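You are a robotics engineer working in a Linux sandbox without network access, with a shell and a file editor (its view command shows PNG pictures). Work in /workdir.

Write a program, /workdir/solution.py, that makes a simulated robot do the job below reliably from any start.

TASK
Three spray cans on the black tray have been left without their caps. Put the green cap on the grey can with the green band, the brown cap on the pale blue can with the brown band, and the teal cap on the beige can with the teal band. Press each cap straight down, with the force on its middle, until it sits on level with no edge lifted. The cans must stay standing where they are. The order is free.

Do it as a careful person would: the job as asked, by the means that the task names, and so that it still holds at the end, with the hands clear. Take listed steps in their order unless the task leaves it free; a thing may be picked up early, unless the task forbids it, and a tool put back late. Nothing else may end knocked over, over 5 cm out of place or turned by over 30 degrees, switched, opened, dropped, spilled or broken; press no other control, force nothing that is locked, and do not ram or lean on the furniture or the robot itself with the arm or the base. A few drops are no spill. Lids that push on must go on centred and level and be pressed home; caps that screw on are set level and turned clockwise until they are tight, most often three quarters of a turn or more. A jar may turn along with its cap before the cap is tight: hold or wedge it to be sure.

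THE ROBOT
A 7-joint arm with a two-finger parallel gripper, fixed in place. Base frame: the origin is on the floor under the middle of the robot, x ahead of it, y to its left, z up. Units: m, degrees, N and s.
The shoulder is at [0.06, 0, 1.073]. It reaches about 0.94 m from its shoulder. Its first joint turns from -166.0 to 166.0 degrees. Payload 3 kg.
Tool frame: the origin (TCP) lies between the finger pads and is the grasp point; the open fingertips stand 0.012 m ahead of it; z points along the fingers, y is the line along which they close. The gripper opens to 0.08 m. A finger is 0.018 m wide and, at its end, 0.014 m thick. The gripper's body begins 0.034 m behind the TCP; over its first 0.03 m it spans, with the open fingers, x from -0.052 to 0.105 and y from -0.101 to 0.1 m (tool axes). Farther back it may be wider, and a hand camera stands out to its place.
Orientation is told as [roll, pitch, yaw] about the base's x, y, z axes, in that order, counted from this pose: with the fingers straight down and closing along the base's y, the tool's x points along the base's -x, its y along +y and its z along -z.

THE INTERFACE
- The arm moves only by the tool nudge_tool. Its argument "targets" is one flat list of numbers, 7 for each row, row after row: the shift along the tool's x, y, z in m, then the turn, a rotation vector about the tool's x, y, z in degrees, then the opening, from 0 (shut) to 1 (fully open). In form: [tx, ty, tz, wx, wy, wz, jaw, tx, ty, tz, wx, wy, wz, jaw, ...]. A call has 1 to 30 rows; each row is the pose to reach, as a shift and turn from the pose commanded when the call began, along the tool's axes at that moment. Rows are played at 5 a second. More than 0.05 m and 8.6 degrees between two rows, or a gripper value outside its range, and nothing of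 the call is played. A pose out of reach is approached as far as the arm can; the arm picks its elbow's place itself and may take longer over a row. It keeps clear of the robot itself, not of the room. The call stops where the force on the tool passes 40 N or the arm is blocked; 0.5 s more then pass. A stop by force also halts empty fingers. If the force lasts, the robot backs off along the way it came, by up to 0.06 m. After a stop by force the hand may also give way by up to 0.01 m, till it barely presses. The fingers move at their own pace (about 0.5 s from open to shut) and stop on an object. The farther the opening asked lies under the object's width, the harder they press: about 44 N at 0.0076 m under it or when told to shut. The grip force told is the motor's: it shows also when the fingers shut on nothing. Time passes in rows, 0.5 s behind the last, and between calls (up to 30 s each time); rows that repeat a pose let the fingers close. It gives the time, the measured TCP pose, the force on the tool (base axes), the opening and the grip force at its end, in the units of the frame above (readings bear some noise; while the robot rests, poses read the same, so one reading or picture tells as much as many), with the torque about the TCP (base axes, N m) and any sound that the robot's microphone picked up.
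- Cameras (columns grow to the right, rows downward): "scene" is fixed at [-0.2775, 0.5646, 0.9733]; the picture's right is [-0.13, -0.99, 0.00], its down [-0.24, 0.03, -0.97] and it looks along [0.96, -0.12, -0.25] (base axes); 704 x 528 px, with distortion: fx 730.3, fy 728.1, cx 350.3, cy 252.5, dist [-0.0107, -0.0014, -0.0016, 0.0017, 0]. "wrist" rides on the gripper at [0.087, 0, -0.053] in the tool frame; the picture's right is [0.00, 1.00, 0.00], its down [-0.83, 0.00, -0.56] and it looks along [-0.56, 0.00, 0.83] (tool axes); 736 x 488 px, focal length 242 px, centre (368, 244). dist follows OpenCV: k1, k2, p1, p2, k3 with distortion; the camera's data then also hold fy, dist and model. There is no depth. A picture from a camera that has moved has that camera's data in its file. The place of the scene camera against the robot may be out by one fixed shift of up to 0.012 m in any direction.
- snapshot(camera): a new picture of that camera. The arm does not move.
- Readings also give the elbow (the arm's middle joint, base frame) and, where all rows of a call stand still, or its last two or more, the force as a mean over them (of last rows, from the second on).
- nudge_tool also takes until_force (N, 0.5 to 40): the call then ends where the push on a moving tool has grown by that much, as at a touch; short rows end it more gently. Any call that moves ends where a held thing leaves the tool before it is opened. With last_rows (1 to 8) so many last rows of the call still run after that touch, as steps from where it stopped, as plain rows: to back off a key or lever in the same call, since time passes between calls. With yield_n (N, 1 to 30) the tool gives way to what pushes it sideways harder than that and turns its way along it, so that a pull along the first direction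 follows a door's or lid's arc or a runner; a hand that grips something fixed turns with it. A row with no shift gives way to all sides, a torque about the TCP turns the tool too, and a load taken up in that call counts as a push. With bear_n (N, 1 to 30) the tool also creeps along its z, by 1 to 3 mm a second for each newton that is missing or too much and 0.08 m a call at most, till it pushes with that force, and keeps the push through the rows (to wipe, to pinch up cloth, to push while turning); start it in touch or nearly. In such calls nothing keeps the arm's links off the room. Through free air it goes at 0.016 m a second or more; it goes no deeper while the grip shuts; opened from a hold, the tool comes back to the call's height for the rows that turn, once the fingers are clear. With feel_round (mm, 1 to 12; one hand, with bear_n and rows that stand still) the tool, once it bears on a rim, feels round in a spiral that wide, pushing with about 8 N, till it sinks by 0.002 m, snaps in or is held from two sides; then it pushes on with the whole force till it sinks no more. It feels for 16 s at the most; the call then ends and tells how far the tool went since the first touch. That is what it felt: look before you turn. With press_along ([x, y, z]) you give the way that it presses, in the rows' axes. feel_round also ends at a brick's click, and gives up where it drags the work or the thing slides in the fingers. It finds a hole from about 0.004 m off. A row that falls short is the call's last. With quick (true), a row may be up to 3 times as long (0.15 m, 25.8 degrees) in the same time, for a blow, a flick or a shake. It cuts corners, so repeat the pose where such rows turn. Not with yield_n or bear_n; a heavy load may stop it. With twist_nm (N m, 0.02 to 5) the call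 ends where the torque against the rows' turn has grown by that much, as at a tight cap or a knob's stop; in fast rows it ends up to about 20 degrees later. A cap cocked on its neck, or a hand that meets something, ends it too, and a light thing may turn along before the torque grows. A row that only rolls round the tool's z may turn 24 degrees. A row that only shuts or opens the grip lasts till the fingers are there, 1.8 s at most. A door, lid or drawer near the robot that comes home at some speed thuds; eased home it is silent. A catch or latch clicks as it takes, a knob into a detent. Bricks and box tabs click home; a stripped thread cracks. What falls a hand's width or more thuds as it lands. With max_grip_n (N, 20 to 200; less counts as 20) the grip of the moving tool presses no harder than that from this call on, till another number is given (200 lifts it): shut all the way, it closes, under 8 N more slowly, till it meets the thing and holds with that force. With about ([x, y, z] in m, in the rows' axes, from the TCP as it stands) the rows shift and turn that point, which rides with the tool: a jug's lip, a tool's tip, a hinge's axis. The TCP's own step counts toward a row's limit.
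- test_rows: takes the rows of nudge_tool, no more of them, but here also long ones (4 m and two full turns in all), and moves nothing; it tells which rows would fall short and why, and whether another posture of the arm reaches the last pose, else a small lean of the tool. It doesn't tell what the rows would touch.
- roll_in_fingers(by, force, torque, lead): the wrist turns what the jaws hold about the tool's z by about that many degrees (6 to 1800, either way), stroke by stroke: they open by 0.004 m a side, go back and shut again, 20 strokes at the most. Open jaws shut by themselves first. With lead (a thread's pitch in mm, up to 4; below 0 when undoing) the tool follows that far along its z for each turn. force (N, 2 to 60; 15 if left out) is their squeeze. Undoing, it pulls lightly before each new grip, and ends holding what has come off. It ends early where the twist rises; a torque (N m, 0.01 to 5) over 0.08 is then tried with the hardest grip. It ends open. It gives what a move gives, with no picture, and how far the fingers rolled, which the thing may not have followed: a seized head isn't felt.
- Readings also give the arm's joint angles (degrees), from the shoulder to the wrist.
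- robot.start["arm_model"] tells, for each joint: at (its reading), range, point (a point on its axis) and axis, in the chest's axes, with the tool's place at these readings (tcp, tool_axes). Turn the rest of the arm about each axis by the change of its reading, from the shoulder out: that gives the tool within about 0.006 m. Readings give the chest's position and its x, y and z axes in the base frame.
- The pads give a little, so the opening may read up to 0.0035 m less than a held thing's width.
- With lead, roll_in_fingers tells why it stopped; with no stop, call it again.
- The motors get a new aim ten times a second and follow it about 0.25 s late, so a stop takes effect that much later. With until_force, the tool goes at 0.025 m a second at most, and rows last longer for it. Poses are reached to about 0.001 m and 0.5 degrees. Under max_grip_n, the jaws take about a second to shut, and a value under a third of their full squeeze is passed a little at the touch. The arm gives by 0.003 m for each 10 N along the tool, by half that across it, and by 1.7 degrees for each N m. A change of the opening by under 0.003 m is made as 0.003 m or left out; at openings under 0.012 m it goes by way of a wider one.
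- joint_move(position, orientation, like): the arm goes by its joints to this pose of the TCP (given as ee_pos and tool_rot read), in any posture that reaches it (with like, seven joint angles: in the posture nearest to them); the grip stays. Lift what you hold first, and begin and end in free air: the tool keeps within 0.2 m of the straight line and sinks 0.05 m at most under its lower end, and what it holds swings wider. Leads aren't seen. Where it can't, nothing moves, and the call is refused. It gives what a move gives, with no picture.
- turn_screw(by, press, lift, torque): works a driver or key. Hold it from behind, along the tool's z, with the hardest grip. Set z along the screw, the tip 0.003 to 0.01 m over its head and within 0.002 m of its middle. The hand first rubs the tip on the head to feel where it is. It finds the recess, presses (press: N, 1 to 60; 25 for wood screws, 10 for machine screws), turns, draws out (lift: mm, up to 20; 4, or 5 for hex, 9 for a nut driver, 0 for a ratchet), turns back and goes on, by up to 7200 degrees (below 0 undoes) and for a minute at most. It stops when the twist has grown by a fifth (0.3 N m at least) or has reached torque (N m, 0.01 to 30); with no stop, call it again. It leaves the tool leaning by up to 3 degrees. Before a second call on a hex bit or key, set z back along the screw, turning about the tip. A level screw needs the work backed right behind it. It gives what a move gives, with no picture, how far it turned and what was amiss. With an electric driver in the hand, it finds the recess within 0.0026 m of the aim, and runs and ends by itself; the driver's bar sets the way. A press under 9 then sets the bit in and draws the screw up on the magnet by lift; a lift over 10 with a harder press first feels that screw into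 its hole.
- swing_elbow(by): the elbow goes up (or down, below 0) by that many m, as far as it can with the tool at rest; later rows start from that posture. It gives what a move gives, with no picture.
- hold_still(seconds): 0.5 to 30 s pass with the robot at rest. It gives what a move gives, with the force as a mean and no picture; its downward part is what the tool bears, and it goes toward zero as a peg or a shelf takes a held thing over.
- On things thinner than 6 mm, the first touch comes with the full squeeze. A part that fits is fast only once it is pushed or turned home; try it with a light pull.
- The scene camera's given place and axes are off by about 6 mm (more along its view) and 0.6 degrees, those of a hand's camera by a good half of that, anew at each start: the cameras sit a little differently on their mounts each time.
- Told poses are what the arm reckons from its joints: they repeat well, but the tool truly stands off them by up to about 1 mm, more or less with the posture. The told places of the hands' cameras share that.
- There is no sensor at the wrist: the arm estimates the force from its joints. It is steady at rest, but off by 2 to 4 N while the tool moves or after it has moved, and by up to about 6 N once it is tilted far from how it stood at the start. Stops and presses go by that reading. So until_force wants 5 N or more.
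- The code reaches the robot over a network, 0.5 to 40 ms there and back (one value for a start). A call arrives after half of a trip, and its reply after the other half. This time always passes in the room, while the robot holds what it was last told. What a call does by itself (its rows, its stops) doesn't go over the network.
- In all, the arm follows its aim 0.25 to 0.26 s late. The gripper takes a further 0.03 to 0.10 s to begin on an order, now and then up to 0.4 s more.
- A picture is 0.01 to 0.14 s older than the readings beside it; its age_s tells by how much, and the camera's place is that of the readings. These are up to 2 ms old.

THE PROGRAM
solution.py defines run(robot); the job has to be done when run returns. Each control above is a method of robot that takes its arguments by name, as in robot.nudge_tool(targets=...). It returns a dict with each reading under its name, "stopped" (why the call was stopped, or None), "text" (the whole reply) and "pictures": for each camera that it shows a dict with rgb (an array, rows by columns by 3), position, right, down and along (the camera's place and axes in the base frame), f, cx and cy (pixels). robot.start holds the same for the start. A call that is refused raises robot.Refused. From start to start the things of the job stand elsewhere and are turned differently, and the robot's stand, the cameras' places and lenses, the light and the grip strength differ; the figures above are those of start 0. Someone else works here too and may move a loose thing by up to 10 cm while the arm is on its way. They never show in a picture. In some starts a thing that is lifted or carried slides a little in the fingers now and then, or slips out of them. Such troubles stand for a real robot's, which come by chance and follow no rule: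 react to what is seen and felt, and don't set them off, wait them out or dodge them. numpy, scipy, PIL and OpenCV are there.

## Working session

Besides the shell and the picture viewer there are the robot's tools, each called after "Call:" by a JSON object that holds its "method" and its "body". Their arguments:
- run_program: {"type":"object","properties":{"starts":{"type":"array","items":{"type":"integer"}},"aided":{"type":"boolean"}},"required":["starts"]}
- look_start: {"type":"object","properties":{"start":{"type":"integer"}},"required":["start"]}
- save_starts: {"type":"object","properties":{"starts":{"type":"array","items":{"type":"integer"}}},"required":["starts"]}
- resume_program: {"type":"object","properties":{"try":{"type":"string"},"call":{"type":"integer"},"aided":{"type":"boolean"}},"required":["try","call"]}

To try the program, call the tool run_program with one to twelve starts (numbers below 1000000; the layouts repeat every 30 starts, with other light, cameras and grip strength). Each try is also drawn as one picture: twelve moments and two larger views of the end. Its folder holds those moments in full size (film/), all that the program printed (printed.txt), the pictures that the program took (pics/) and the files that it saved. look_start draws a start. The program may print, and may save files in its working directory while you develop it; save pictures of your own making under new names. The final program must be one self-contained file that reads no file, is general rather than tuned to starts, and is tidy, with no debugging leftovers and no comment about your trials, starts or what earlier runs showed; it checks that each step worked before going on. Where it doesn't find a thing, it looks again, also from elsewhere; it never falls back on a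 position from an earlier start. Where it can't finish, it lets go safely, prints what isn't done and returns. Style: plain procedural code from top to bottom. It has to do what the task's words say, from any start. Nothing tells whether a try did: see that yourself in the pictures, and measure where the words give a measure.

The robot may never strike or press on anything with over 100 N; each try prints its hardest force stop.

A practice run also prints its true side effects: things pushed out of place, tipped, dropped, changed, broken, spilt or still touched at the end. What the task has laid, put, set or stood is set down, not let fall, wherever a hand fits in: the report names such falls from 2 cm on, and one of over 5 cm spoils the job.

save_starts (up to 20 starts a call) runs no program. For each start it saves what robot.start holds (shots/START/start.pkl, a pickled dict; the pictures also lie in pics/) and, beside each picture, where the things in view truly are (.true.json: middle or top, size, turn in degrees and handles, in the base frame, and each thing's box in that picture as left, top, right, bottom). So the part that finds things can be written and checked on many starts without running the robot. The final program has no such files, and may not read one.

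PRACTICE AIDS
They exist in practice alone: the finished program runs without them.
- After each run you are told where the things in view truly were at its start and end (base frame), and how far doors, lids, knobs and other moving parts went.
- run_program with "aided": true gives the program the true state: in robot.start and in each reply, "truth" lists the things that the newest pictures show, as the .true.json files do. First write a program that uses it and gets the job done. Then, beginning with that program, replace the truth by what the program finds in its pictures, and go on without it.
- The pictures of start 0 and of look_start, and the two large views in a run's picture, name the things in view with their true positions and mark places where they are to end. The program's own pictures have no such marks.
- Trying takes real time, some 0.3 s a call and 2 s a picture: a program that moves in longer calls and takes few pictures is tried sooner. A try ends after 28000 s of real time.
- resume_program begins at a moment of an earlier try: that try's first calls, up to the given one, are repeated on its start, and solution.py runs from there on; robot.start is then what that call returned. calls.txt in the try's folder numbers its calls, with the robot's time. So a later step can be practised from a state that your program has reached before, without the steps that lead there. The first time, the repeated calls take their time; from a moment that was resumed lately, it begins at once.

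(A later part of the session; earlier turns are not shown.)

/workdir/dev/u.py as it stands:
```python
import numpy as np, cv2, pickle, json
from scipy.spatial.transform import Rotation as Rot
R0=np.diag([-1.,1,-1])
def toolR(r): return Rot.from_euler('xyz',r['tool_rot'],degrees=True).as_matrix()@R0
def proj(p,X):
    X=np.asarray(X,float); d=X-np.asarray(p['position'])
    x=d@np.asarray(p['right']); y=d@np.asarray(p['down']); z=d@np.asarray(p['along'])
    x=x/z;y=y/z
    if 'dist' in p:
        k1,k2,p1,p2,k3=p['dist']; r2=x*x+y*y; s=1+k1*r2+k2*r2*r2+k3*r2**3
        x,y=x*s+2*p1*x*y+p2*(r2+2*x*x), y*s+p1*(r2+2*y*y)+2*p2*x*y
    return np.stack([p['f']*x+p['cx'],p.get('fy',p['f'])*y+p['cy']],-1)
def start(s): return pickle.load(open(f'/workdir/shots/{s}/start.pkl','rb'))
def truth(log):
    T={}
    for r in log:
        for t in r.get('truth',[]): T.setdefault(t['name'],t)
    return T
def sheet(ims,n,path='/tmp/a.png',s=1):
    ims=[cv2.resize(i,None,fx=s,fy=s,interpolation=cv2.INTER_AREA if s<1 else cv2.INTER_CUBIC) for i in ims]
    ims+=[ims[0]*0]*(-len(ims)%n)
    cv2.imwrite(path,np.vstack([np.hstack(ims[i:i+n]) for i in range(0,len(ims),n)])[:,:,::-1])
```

```bash
cd /workdir; (cat dev/xhead.py; echo YAW=45; cat dev/x1.py) > solution.py
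```

```text
(no output)
```

Call:
{"method": "run_program", "body": {"starts": [2], "aided": true}}

```text
start 2: the program ran to its end; ended at 91 s after 93 calls; force stops 0; side effects: none; picture: runs/009_start2/film.png
truly, at the start (base frame, m): foot spray can middle [0.314, 0.643, 0.649], turned 65.0 degrees; sheen spray can middle [0.446, 0.45, 0.644], turned 37.0 degrees; dry shampoo can middle [0.376, 0.566, 0.643], turned -120.0 degrees; sheen spray can button middle [0.446, 0.45, 0.73], slid to -0.0 (shut 0.0, open 0.003); dry shampoo can button middle [0.376, 0.566, 0.727], slid to -0.0 (shut 0.0, open 0.003); foot spray can button middle [0.314, 0.643, 0.74], slid to -0.0 (shut 0.0, open 0.003); toothbrush middle [0.318, 0.691, 0.664], turned 12.0 degrees; dental floss box middle [0.227, 0.626, 0.583], turned 47.0 degrees; toothbrush middle [0.287, 0.705, 0.664], turned -60.0 degrees; dry shampoo can cap middle [0.463, 0.576, 0.588], turned 45.0 degrees; toothbrush middle [0.339, 0.716, 0.664], turned 85.0 degrees; toothbrush middle [0.291, 0.737, 0.664], turned -131.0 degrees
truly, at the end (base frame, m): foot spray can middle [0.314, 0.643, 0.649], turned 65.0 degrees; sheen spray can middle [0.446, 0.45, 0.644], turned 37.0 degrees; dry shampoo can middle [0.377, 0.567, 0.643], turned -120.0 degrees; dry shampoo can cap middle [0.377, 0.567, 0.729], turned 83.0 degrees; foot spray can button middle [0.314, 0.643, 0.74], slid to -0.0 (shut 0.0, open 0.003); sheen spray can button middle [0.446, 0.45, 0.73], slid to -0.0 (shut 0.0, open 0.003); toothbrush middle [0.318, 0.691, 0.664], turned 12.0 degrees; toothbrush middle [0.339, 0.716, 0.664], turned 85.0 degrees; toothbrush middle [0.287, 0.705, 0.664], turned -60.0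 degrees; sun lotion bottle flip lid middle [0.514, 0.729, 0.747], turned to -0.0 degrees (shut 0.0, open 150.0); foam cleanser bottle pump middle [0.552, 0.686, 0.731], slid to -0.0 (shut 0.0, open 0.014); toothbrush middle [0.322, 0.744, 0.664], turned 157.0 degrees; setting spray can cap middle [0.47, 0.761, 0.719], turned 5.0 degrees; face mist bottle spray button middle [0.366, 0.783, 0.724], slid to -0.0 (shut 0.0, open 0.005); toothbrush middle [0.291, 0.737, 0.664], turned -131.0 degrees; coffee scrub tube middle [0.419, 0.75, 0.663], turned 80.0 degrees
truly, parts that move: sheen spray can button slides from 0 (shut) to 3 (open) mm: -0 at the start, -0 to -0 on the way, -0 at the end; dry shampoo can button slides from 0 (shut) to 3 (open) mm: -0 at the start, -0 to -0 on the way, -0 at the end; foot spray can button slides from 0 (shut) to 3 (open) mm: -0 at the start, -0 to -0 on the way, -0 at the end; sun lotion bottle flip lid turns from 0 (shut) to 150 (open) degrees: -0 at the start, -0 to -0 on the way, -0 at the end; foam cleanser bottle pump slides from 0 (shut) to 14 (open) mm: -0 at the start, -0 to -0 on the way, -0 at the end; face mist bottle spray button slides from 0 (shut) to 5 (open) mm: -0 at the start, -0 to -0 on the way, -0 at the end; body oil spray spray button slides from 0 (shut) to 5 (open) mm: -0 at the start, -0 to -0 on the way, -0 at the end; leave-in spray spray button slides from 0 (shut) to 5 (open) mm: -0 at the start, -0 to -0 on the way, -0 at the end
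 ] 0 [0.3753, 0.5675, 0.7479] F [0.7, 0.6, 0.5] T [-0.03, 0.12, -0.04] w 0.0454 stopped in row 10: the force o []
     dry shampoo can [0.377, 0.566, 0.643] 0 [0.566, 0.72]
     dry shampoo can cap [0.374, 0.566, 0.73] 0 [0.707, 0.752]
     dry shampoo can cap [0.374, 0.566, 0.73] 0 [0.707, 0.752]
touch [-0.0028  0.0028  0.    ] 0 [0.3743, 0.569, 0.748] F [0.6, 1.1, 1.2] T [-0.12, -0.1, -0.05] w 0.0454 stopped in row 9: the force on []
     dry shampoo can [0.376, 0.567, 0.643] 0 [0.566, 0.72]
     dry shampoo can cap [0.373, 0.568, 0.73] 1 [0.707, 0.753]
     dry shampoo can cap [0.376, 0.569, 0.73] 0 [0.707, 0.752]
touch [-0.0042  0.0042  0.    ] 0 [0.3721, 0.5705, 0.7472] F [0.4, -0.1, 0.7] T [-0.17, -0.08, -0.03] w 0.0458 stopped in row 10: the force o []
     dry shampoo can [0.376, 0.568, 0.643] 1 [0.566, 0.721]
     dry shampoo can cap [0.373, 0.572, 0.73] 1 [0.707, 0.754]
     dry shampoo can cap [0.377, 0.567, 0.73] 2 [0.707, 0.754]
touch [-0. -0.  0.] 6 [0.3799, 0.5693, 0.752] F [-0.5, 0.3, 1.3] T [0.08, -0.18, 0.07] w 0.0478 stopped in row 9: the force on []
     dry shampoo can [0.378, 0.567, 0.643] 1 [0.566, 0.72]
     dry shampoo can cap [0.379, 0.569, 0.731] 6 [0.706, 0.757]
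     dry shampoo can cap [0.377, 0.566, 0.73] 0 [0.707, 0.752]
touch [-0.0021  0.0021  0.    ] 0 [0.374, 0.5687, 0.7478] F [0.2, 1.5, 0.4] T [-0.24, 0.03, 0.11] w 0.048 stopped in row 10: the force o []
     dry shampoo can [0.377, 0.566, 0.643] 0 [0.566, 0.72]
     dry shampoo can cap [0.374, 0.569, 0.73] 1 [0.707, 0.753]
     dry shampoo can cap [0.377, 0.566, 0.73] 0 [0.707, 0.752]
top [0.3762, 0.5665, 0.7646] F [0.7, -0.5, 1.6] T [0.03, 0.18, 0.2] w 0.0 stopped in row 8: the force on []
press [0.3763, 0.5669, 0.7645] F [0.3, -0.9, 5.0] T [-0.01, 0.16, 0.2] w 0.0  []
press [0.3763, 0.567, 0.7643] F [0.3, -1.4, 8.1] T [0.07, 0.14, 0.22] w 0.0  []
press [0.3764, 0.5672, 0.7641] F [0.3, -1.6, 11.9] T [0.09, 0.21, 0.16] w 0.0  []
press [0.3765, 0.5676, 0.7641] F [-0.1, -2.0, 15.6] T [0.02, 0.22, 0.2] w 0.0  []
press [0.3767, 0.5683, 0.7631] F [-0.9, -2.4, 17.6] T [-0.1, 0.26, 0.17] w 0.0  ['heard: snap']
press [0.377, 0.5684, 0.7631] F [-1.5, -2.5, 21.1] T [-0.13, 0.29, 0.16] w 0.0  []
press [0.3775, 0.5689, 0.7633] F [-2.0, -3.2, 25.0] T [-0.15, 0.26, 0.14] w 0.0  []
press [0.3774, 0.5688, 0.7632] F [-2.0, -3.4, 28.5] T [-0.19, 0.31, 0.16] w 0.0  []
     dry shampoo can [0.377, 0.567, 0.643] 0 [0.566, 0.72]
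     dry shampoo can cap [0.377, 0.567, 0.729] 0 [0.706, 0.751]
```

```bash
cd /workdir
python -c "
import sys; sys.path.insert(0,'dev')
from u import *
ims=[]
for k,i in ((0,10),(8,10),(13,8),(23,9),(26,3),(14,7)):
    L=pickle.load(open(f'runs/008_start{k}/log.pkl','rb'))
    im=L[i][1]['pictures']['wrist']['rgb']
    ims.append((255*np.clip(im/160,0,1)**.7).astype(np.uint8)[:440,40:700])
sheet(ims,3,s=1)
"
```

```text
(no output)
```

View /tmp/a.png

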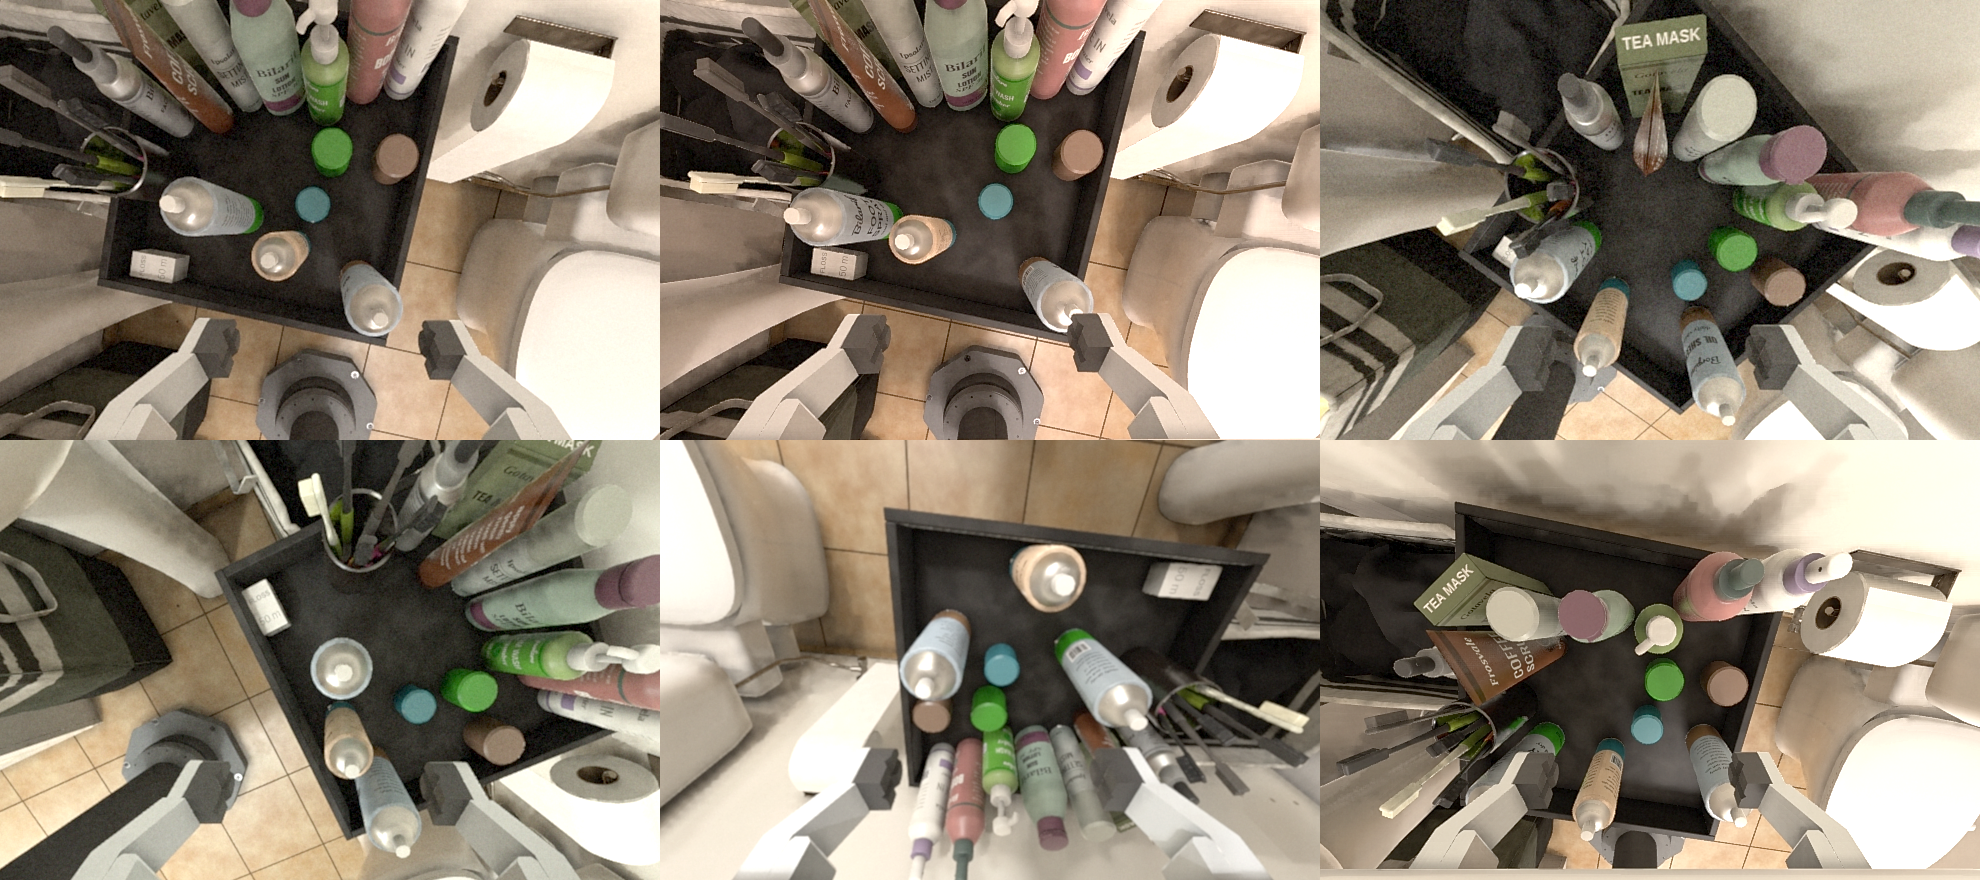

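```bash
cd /workdir; cat > dev/d.py <<'E'
import sys,glob; sys.path.insert(0,'/workdir/dev')
from u import *
np.set_printoptions(precision=3,suppress=True,linewidth=170)
lay=pickle.load(open('/workdir/dev/lay.pkl','rb'))
CAN={'green':'foot spray can','brown':'sheen spray can','teal':'dry shampoo can'}
def load(path):
    L=pickle.load(open(path,'rb')); return [s['pictures']['wrist'] for r,s in L], truth([s for r,s in L])
E
python -c "
import sys; sys.path.insert(0,'dev')
from d import *
def samp(P,f):
    o=[]
    for p in P:
        X=f(p); q=np.round(proj(p,X)).astype(int); k=(q[:,0]>0)&(q[:,0]<735)&(q[:,1]>0)&(q[:,1]<300); o+=list(p['rgb'][q[k,1],q[k,0]])
    return np.array(o,float)
def side(c,r,z):
    def f(p):
        d=p['position'][:2]-c[:2]; a=np.arctan2(d[1],d[0])+np.linspace(-.9,.9,7); n=np.linalg.norm(d)
        return np.c_[c[0]+r*np.cos(a),c[1]+r*np.sin(a),z+0*a][:7 if n>.1 else 0]
    return f
for k in (0,2,8,13,14,23,26):
    P,T=load(f'runs/008_start{k}/log.pkl'); P=P[3:]; m=lambda x:np.median(x,0).astype(int).tolist()
    t=np.array(T['dry shampoo can cap']['centre']); g=np.random.default_rng(0).uniform(-1,1,(40,3))*[1,1,0]
    fl=samp(P,lambda p:t*[1,1,0]+[0,0,.566]+g*.08)
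    print(k,'floor',m(fl),np.percentile(fl.max(1),[5,25,60]),'hand',m(np.vstack([p['rgb'][455:480,100:640].reshape(-1,3) for p in P])),end=' | ')
    for n,c in CAN.items():
        a=np.array(T[c+' cap']['centre']); r=T[c]['size'][0]/2; b=np.array(T[c]['centre'])
        print(n,*[str(m(samp(P,f))).replace(' ','') for f in (lambda p:a+g*.012+[0,0,.024],side(a,r,.59),side(b,r,.576),side(b,r,.67))],end=' | ')
    print()
P,T=load('runs/008_start14/log.pkl')
for n,c in CAN.items():
    r=T[c]['size'][0]/2; b=np.array(T[c]['centre']); print(n,[(z,*np.median(samp(P[3:],side(b,r,.566+z/1000)),0).astype(int).tolist()) for z in range(0,40,4)])
"
```

```text
0 floor [14, 14, 9] [ 6. 10. 20.] hand [127, 114, 101] | green [37,68,22] [8,29,3] [9,28,4] [61,60,55] | brown [68,49,38] [18,13,8] [15,8,6] [71,70,65] | teal [37,57,55] [6,17,17] [10,16,15] [104,79,58] | 
2 floor [19, 16, 13] [ 9.05 14.   21.  ] hand [144, 132, 119] | green [44,88,28] [14,40,5] [16,39,8] [73,73,70] | brown [85,63,49] [30,21,14] [29,22,15] [62,64,61] | teal [46,74,74] [9,23,21] [15,23,20] [101,80,61] | 
8 floor [22, 19, 16] [11. 17. 27.] hand [151, 129, 112] | green [50,94,28] [13,36,5] [24,48,9] [76,70,64] | brown [94,65,49] [40,26,16] [41,25,14] [70,65,60] | teal [52,80,79] [12,25,22] [18,20,18] [128,92,69] | 
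13 floor [20, 19, 16] [ 9.7 16.  23. ] hand [116, 106, 88] | green [43,85,29] [6,26,3] [16,29,11] [62,63,60] | brown [83,64,50] [31,22,14] [25,18,14] [74,76,73] | teal [50,83,82] [10,23,22] [21,25,22] [98,78,57] | 
14 floor [21, 19, 16] [11. 16. 25.] hand [164, 149, 130] | green [46,89,28] [15,43,6] [18,43,10] [78,75,70] | brown [86,63,48] [25,15,8] [26,16,8] [108,110,108] | teal [53,86,85] [12,28,26] [13,29,28] [117,89,66] | 
23 floor [18, 18, 14] [10.   14.75 21.  ] hand [126, 121, 105] | green [46,97,31] [16,53,8] [22,33,19] [73,79,72] | brown [87,70,54] [39,28,21] [20,18,14] [72,77,71] | teal [48,82,81] [8,22,21] [21,22,16] [87,73,52] | 
26 floor [17, 16, 13] [ 7. 13. 19.] hand [140, 134, 123] | green [43,88,28] [11,33,5] [8,29,4] [73,75,70] | brown [83,63,50] [26,19,14] [25,18,9] [73,75,72] | teal [48,82,84] [17,34,35] [17,30,28] [90,70,50] | 
green [(0, 12, 23, 5), (4, 19, 39, 14), (8, 18, 41, 10), (12, 18, 42, 9), (16, 17, 43, 6), (20, 15, 43, 5), (24, 19, 50, 6), (28, 20, 55, 6), (32, 23, 58, 7), (36, 24, 53, 10)]
brown [(0, 14, 11, 7), (4, 21, 14, 7), (8, 23, 14, 6), (12, 25, 15, 6), (16, 27, 17, 7), (20, 30, 18, 8), (24, 32, 20, 9), (28, 34, 21, 10), (32, 34, 23, 11), (36, 39, 27, 18)]
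teal [(0, 13, 17, 15), (4, 15, 24, 23), (8, 13, 26, 25), (12, 13, 29, 27), (16, 13, 28, 27), (20, 13, 30, 29), (24, 15, 32, 29), (28, 16, 34, 35), (32, 23, 36, 36), (36, 31, 46, 43)]
```

```bash
cd /workdir; cat > dev/m0.py <<'E'
"""Put three spray-can caps on their cans.

The wrist camera surveys the black tray, which gives the places of the caps and cans and a
map of all else that stands there. Each cap is then gripped in a pose that keeps the arm clear
(a cap that cannot be gripped where it stands is first drawn out with a fingertip), set on its
can, pressed home on its middle and checked.

Units are m, degrees and N. A pose is x, y, z, yaw, pitch, roll in the base frame.
"""
import heapq
from types import SimpleNamespace

import cv2
import numpy as np
from scipy import ndimage, optimize
from scipy.spatial import ConvexHull
from scipy.spatial.transform import Rotation

# Caps and cans, by the colour of the cap: their common radius, the cap's height and the
# height of the can's shoulder.
NAMES = ("green", "brown", "teal")
RADIUS = {"green": 0.026, "brown": 0.0275, "teal": 0.023}
CAP_HEIGHT = {"green": 0.052, "brown": 0.052, "teal": 0.045}
SHOULDER = {"green": 0.150, "brown": 0.140, "teal": 0.137}

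# The tray: half its outer depth and width, and its rim.
TRAY_HALF = np.array([0.2015, 0.1975])
RIM_WIDTH, RIM_HEIGHT = 0.012, 0.056

# The robot.
ARM_ROOT = np.array([0.06, 0.0, 1.073])
WRIST_REACH = 0.716
FINGERS_DOWN = np.diag([-1.0, 1.0, -1.0])
LENS_PLACE = np.array([0.0866, 0.0, -0.0534])
LENS_AXES = np.array([[0.0, -0.8269, -0.5624], [1.0, 0.0, 0.0], [0.0, -0.5624, 0.8269]])
FULL_OPENING = 0.08

UP = np.array([0.0, 0.0, 1.0])

arm = SimpleNamespace(robot=None, reading=None, opening=FULL_OPENING)
camera = SimpleNamespace(error=np.zeros(6), gain=None)
tray = SimpleNamespace(middle=None, yaw=None, floor=None)


class Trouble(Exception):
    """A step did not work out."""


E
cat > dev/m1.py <<'E'
# ---------------------------------------------------------------- geometry of the robot

def unit(vectors):
    return vectors / np.maximum(np.linalg.norm(vectors, axis=-1, keepdims=True), 1e-9)


def heading(degrees):
    """The level unit vector(s) at this angle from the base's x."""
    angle = np.radians(degrees)
    return np.stack([np.cos(angle), np.sin(angle), 0 * angle], -1)


def bearing(points):
    """The direction in which points lie from the arm's root."""
    return np.degrees(np.arctan2(points[..., 1], points[..., 0] - ARM_ROOT[0]))


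def tool_axes(angles):
    return Rotation.from_euler("ZYX", angles, degrees=True).as_matrix() @ FINGERS_DOWN


def box(x, y, z):
    return [(a, b, c) for a in np.ravel(x) for b in np.ravel(y) for c in np.ravel(z)]


def ring(radius, z=0.0, count=20):
    return radius * heading(np.arange(count) * 360 / count) + z * UP


def wheel(radius, y):
    return ring(radius, y)[:, [0, 2, 1]]


def skin(pieces, step):
    """Points about a step apart on the surfaces of convex pieces, each given by its corners."""
    points = []
    for corners in map(np.vstack, pieces):
        points.append(corners)
        for a, b, c in corners[ConvexHull(corners).simplices]:
            n = int(1.5 * np.linalg.norm([a - b, b - c, c - a], axis=1).max() / step) + 1
            i, j = np.nonzero(np.add.outer(range(n + 1), range(n + 1)) <= n)
            points.append(a + np.outer(i / n, b - a) + np.outer(j / n, c - a))
    points = np.vstack(points)
    return points[np.unique(np.round(points / step), axis=0, return_index=True)[1]]


# The left finger, from its pad's middle, and the hand, from the TCP, in the tool's axes.
FINGER_PIECES = [
    [box((-0.009, 0.009), (0, 0.014), (0.012, -0.006))],
    [box((-0.009, 0.009), (0.005, 0.015), -0.006),
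     box((-0.0105, 0.0105), (0.008, 0.0264), (-0.027, -0.034))]]
FINGER = skin(FINGER_PIECES, 0.006)
HAND = skin([
    [box((-0.018, 0.018), (-0.094, 0.094), -0.034), box((-0.016, 0.016), (-0.101, 0.1), -0.044),
     box((-0.032, 0.032), (-0.03, 0.03), -0.09), box((-0.024, 0.024), (-0.104, 0.1), -0.09),
     box((-0.022, 0.022), (-0.095, 0.095), -0.102)],
    [box((-0.052, -0.03), (-0.02, 0.02), (-0.04, -0.08))],
    [box(x, (-0.014, 0.014), z)
     for x, z in ((0.07, -0.058), (0.092, -0.043), (0.106, -0.063), (0.084, -0.078))],
    [box(0.02, (-0.005, 0.005), (-0.086, -0.097)), box(0.08, (-0.005, 0.005), (-0.06, -0.071))],
    [ring(0.044, -0.1), ring(0.044, -0.155), box((-0.03, 0.03), (-0.092, -0.05), (-0.102, -0.125))],
    [box((-0.012, 0.012), (0.04, 0.101), (-0.1, -0.127))]], 0.009)
# The wrist and the forearm's end, from the wrist's middle; y is the sixth joint's axis.
WRIST = skin([[wheel(0.05, 0.044), wheel(0.05, -0.04), wheel(0.04, -0.056),
               ring(0.044, 0.051) + (0.088, 0, 0), ring(0.044, -0.06) + (0.088, 0, 0)]], 0.014)
FOREARM = skin([[wheel(0.052, 0.045), wheel(0.053, 0.1), wheel(0.04, 0.128)],
                [wheel(0.05, 0.06), wheel(0.04, 0.12), box(-0.14, (0.06, 0.11), (-0.03, 0.03))]], 0.014)


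def wrist_of(places, axes):
    """For poses of the tool, with the elbow up: the wrist's middle, its axes, the forearm's axes."""
    along = axes[:, :, 2]
    flange = places - 0.207 * along
    forearm = unit(flange - ARM_ROOT)
    for _ in range(4):
        hinge = unit(np.cross(forearm, along))
        outward = np.cross(along, hinge)
        middle = flange - 0.088 * outward
        stretch = np.linalg.norm(middle - ARM_ROOT, axis=1, keepdims=True)
        line = (middle - ARM_ROOT) / stretch
        cosine = (0.3928 ** 2 + stretch ** 2 - 0.3266 ** 2) / (2 * 0.3928 * stretch)
        bend = np.arccos(np.clip(cosine, -1, 1)) + np.radians(12.1)
        forearm = line * np.cos(bend) - unit(UP - line * line[:, 2:]) * np.sin(bend)
    return (middle, np.stack([outward, hinge, along], -1),
            np.stack([forearm, hinge, np.cross(forearm, hinge)], -1))


def within_reach(pose):
    """The pose, drawn in towards the robot as far as the arm needs."""
    pose = np.array(pose, float)
    axes = tool_axes(pose[3:])[None]
    while np.linalg.norm(wrist_of(pose[None, :3], axes)[0] - ARM_ROOT) > WRIST_REACH - 0.005:
        pose[:3] += 0.005 * unit((ARM_ROOT - pose[:3]) * (1, 1, 0.1))
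    return pose


# ---------------------------------------------------------------- moving

def pose_now():
    """The measured pose, its yaw counted as the last joint turns."""
    place = np.array(arm.reading["ee_pos"], float)
    roll, pitch, yaw = arm.reading["tool_rot"]
    lowest = bearing(place) - 135
    return np.r_[place, lowest + (yaw - lowest) % 360, pitch, roll]


def play(rows, **options):
    """Play rows of shifts and turns; returns why they were stopped, or None."""
    jaw = arm.opening / FULL_OPENING
    targets = [float(value) for row in rows for value in (*row, jaw)]
    arm.reading = arm.robot.nudge_tool(targets=targets, **options)
    return arm.reading["stopped"]


def move(goal, step=0.04, **options):
    """Go straight to a pose, from a pose in free air; returns why it was stopped, or None."""
    while True:
        start = pose_now()
        back = tool_axes(start[3:]).T
        way = goal - start
        count = int(max(np.linalg.norm(way[:3]) / step, abs(way[3:]).sum() / 8)) + 1
        rows = []
        for share in np.arange(1, min(count, 30) + 1) / count:
            turn = Rotation.from_matrix(back @ tool_axes(start[3:] + share * way[3:]))
            rows.append([*back @ way[:3] * share, *turn.as_rotvec(degrees=True)])
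        stopped = play(rows, **options)
        if stopped or count <= 30:
            return stopped


def shift(way, step=0.02, **options):
    """Shift the tool's aim along the base's axes; returns why it was stopped, or None."""
    way = tool_axes(pose_now()[3:]).T @ way
    count = min(int(np.linalg.norm(way) / step) + 1, 30)
    return play([[*way * (row + 1) / count, 0, 0, 0] for row in range(count)], **options)


def set_jaws(opening, **options):
    arm.opening = min(opening, FULL_OPENING)
    return play(np.zeros((3, 6)), **options)


E
cat > dev/m2.py <<'E'
# ---------------------------------------------------------------- pictures

def lens_pose(view, error=None):
    """Place and axes of the camera for a view, corrected for how it sits on its mount."""
    error = camera.error if error is None else error
    axes = view.axes @ LENS_AXES @ Rotation.from_rotvec(error[3:]).as_matrix()
    return view.place + view.axes @ (LENS_PLACE + error[:3]), axes


def project(view, points, error=None):
    """Column and row at which points show in a view."""
    place, axes = lens_pose(view, error)
    local = (points - place) @ axes
    return view.centre + view.focal * local[..., :2] / np.maximum(local[..., 2:], 1e-3)


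def paint(mask, view, points, margin=0):
    """Mark the convex outline of points in a mask, with a margin in pixels."""
    outline = cv2.convexHull(np.clip(project(view, points), -5000, 5000).round().astype(np.int32))
    cv2.fillConvexPoly(mask, outline, 1)
    if margin:
        cv2.polylines(mask, [outline], True, 1, 2 * margin)


def read(layer, pixels):
    """A layer's values at pixels of any array shape; zero outside of the picture."""
    flat = np.float32(pixels).reshape(-1, 2)
    padded = np.resize(flat, (len(flat) // 1024 + 1, 1024, 2))
    values = cv2.remap(layer, padded, None, cv2.INTER_LINEAR)
    return values.reshape(-1, *layer.shape[2:])[:len(flat)].reshape(pixels.shape[:-1] + layer.shape[2:])


def soft(value, low, high):
    """A ramp from 0 at low to 1 at high."""
    return np.clip((value - low) / (high - low), 0, 1)


def make_view(picture, opening):
    """A picture with the tool's pose, the part that the hand leaves open, and its colour layers."""
    axes = np.array([picture["right"], picture["down"], picture["along"]], float).T @ LENS_AXES.T
    axes = Rotation.from_matrix(axes).as_matrix()
    view = SimpleNamespace(axes=axes, place=picture["position"] - axes @ LENS_PLACE,
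                           focal=picture["f"], centre=np.array([picture["cx"], picture["cy"]]))
    rgb = np.float32(picture["rgb"])
    if camera.gain is None:
        white = np.median(rgb[-30:].reshape(-1, 3), axis=0)
        camera.gain = np.float32(white[1] / white)
    view.rgb = cv2.GaussianBlur(rgb * camera.gain, (0, 0), 0.7)

    hidden = np.zeros(rgb.shape[:2], np.uint8)
    hidden[-75:] = 1
    for piece in FINGER_PIECES:
        for side in (1, -1):
            corners = (np.vstack(piece) + (0, opening / 2, 0)) * (1, side, 1)
            paint(hidden, view, view.place + corners @ axes.T, margin=12)
    view.open = np.float32(1 - hidden)
    view.dark = soft(view.rgb.max(2), 50, 30)
    return view


def look():
    picture = arm.robot.snapshot(camera="wrist")["pictures"]["wrist"]
    return make_view(picture, arm.reading["gripper_width"])


def vote(views, layer, points, prior=0.0):
    """The mean of a layer over the views that see the points; it tends to prior where few do."""
    total, weight = 0.5 * prior, 0.5
    for view in views:
        pixels = project(view, points)
        seen = read(view.open, pixels)
        total, weight = total + seen * read(getattr(view, layer), pixels), weight + seen
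    return total / weight


# ---------------------------------------------------------------- finding the tray

def tray_axes(yaw=None):
    """Rows: towards the tray's back, to its left, and up."""
    yaw = tray.yaw if yaw is None else yaw
    return np.array([heading(yaw), heading(yaw + 90), UP])


def find_tray(views):
    """Match the tray's dark outline to the views; returns how well it matches, from 0 to 1."""
    step = 0.01
    x, y = np.mgrid[-0.3:1.2:step, -1.1:1.2:step]
    patch = np.stack(np.mgrid[-33:34, -33:34], -1) * step
    best = 0
    for floor in np.arange(0.45, 0.72, 0.015):
        points = np.stack([x, y, np.full_like(x, floor + RIM_HEIGHT)], -1)
        dark = vote(views, "dark", points, prior=0.4)
        for yaw in np.arange(0.0, 90.0, 3.0):
            beyond = (abs(patch @ tray_axes(yaw)[:2, :2].T) - TRAY_HALF).max(-1)
            inner, outer = (beyond < 0) & (beyond > -0.03), (beyond > 0) & (beyond < 0.03)
            match = cv2.filter2D(dark, -1, inner / inner.sum() - outer / outer.sum())
            peak = np.unravel_index(match.argmax(), match.shape)
            if match[peak] > best:
                best, tray.floor = match[peak], floor
                tray.middle = np.array([x[peak], y[peak], 0])
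                tray.yaw = yaw + 90 * np.round((bearing(tray.middle) - yaw) / 90)
    return best


E
cat > dev/mk.sh <<'E'
#!/bin/bash
# mk.sh [extra files] : concatenates modules into solution.py
cd /workdir; cat dev/m[0-9].py "$@" > solution.py; cp solution.py dev/sol.py; python -m py_compile solution.py
E
chmod +x dev/mk.sh; dev/mk.sh; python -c "
import sys,time; sys.path.insert(0,'dev')
from d import *
import sol as S
for k in (0,2,5,8,13,14,18,19,23,26):
    P,T=load(f'runs/008_start{k}/log.pkl'); S.camera.gain=None
    V=[S.make_view(p,.08) for p in P[:3]]; t0=time.time(); b=S.find_tray(V)
    a,t,_=lay[k]; c=t+S.heading(a)*.0365+S.heading(a+90)*.0595
    print(k,round(b,2),S.tray.middle-c,S.tray.yaw,round(S.tray.floor,3),S.camera.gain,round(time.time()-t0,1))
sheet([np.uint8(np.clip(v.rgb*(.4+.6*v.open[...,None])*1.5,0,255)) for v in V[1:]],2)
"
```

```text
0 0.27 [-0.011 -0.019  0.   ] 45.0 0.495 [0.91 1.   1.1 ] 1.0
2 0.21 [-0.017 -0.014  0.   ] 45.0 0.54 [0.947 1.    1.053] 1.0
5 0.25 [-0.021 -0.019  0.   ] 42.0 0.525 [0.956 1.    1.088] 1.1
8 0.3 [-0.011 -0.002  0.   ] 0.0 0.555 [0.872 1.    1.083] 1.1
13 0.25 [ 0.003 -0.024  0.   ] 48.0 0.465 [0.947 1.    1.116] 1.0
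14 0.21 [-0.017 -0.024  0.   ] 42.0 0.54 [0.928 1.    1.084] 1.1
18 0.23 [-0.007 -0.024  0.   ] 45.0 0.57 [0.977 1.    1.043] 1.1
19 0.18 [-0.042 -0.039  0.   ] 42.0 0.555 [0.947 1.    1.065] 1.1
23 0.35 [-0.021  0.008  0.   ] 0.0 0.57 [0.979 1.    1.119] 1.0
26 0.36 [-0.011  0.008  0.   ] 0.0 0.555 [0.951 1.    1.07 ] 1.0
```

View /tmp/a.png

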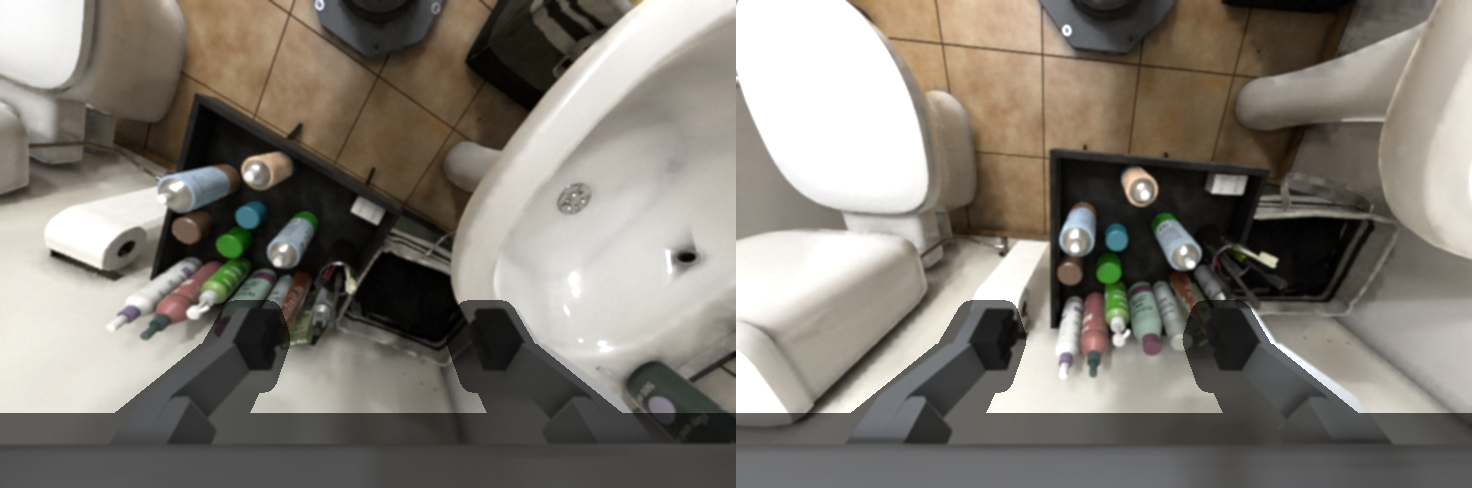

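```bash
cd /workdir; sed -i 's/margin=12)/margin=16)/' dev/m2.py; cat > dev/x2.py <<'E'
import pickle
LOG=[]
def look():
    s=arm.robot.snapshot(camera="wrist"); LOG.append((arm.reading,s))
    return make_view(s["pictures"]["wrist"], arm.reading["gripper_width"])
def view_from(back, left, yaw, pitch, height):
    angles = (bearing(tray.middle) + yaw, pitch, 0)
    place = tray.middle + (back, left, 0) @ tray_axes() - tool_axes(angles) @ LENS_PLACE
    s=move(within_reach([*place[:2], height, *angles]))
    if s: print(s)
    return look()
def run(robot):
    arm.robot, arm.reading = robot, robot.start
    p=pose_now(); p[2]=1.04; move(p)
    views=[]
    for az in (50,15):
        move(np.r_[(ARM_ROOT+.45*heading(az))[:2],1.04,az,5,0]); views.append(look())
    print(find_tray(views),tray)
    for v in [(-.13,.06,-60,20),(-.06,-.21,70,20),(.06,-.03,180,25)]: views.append(view_from(*v,1.0))
    print(find_tray(views),tray)
    for v in [(.04,.04,190,20),(.1,-.07,180,20),(.09,-.18,160,25),(-.01,-.21,100,15),(-.11,-.16,45,10),(-.2,-.06,0,5),(-.09,.07,-70,15)]: views.append(view_from(*v,tray.floor+.28))
    pickle.dump(LOG,open('log.pkl','wb'))
E
dev/mk.sh dev/x2.py
```

```text
(no output)
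```

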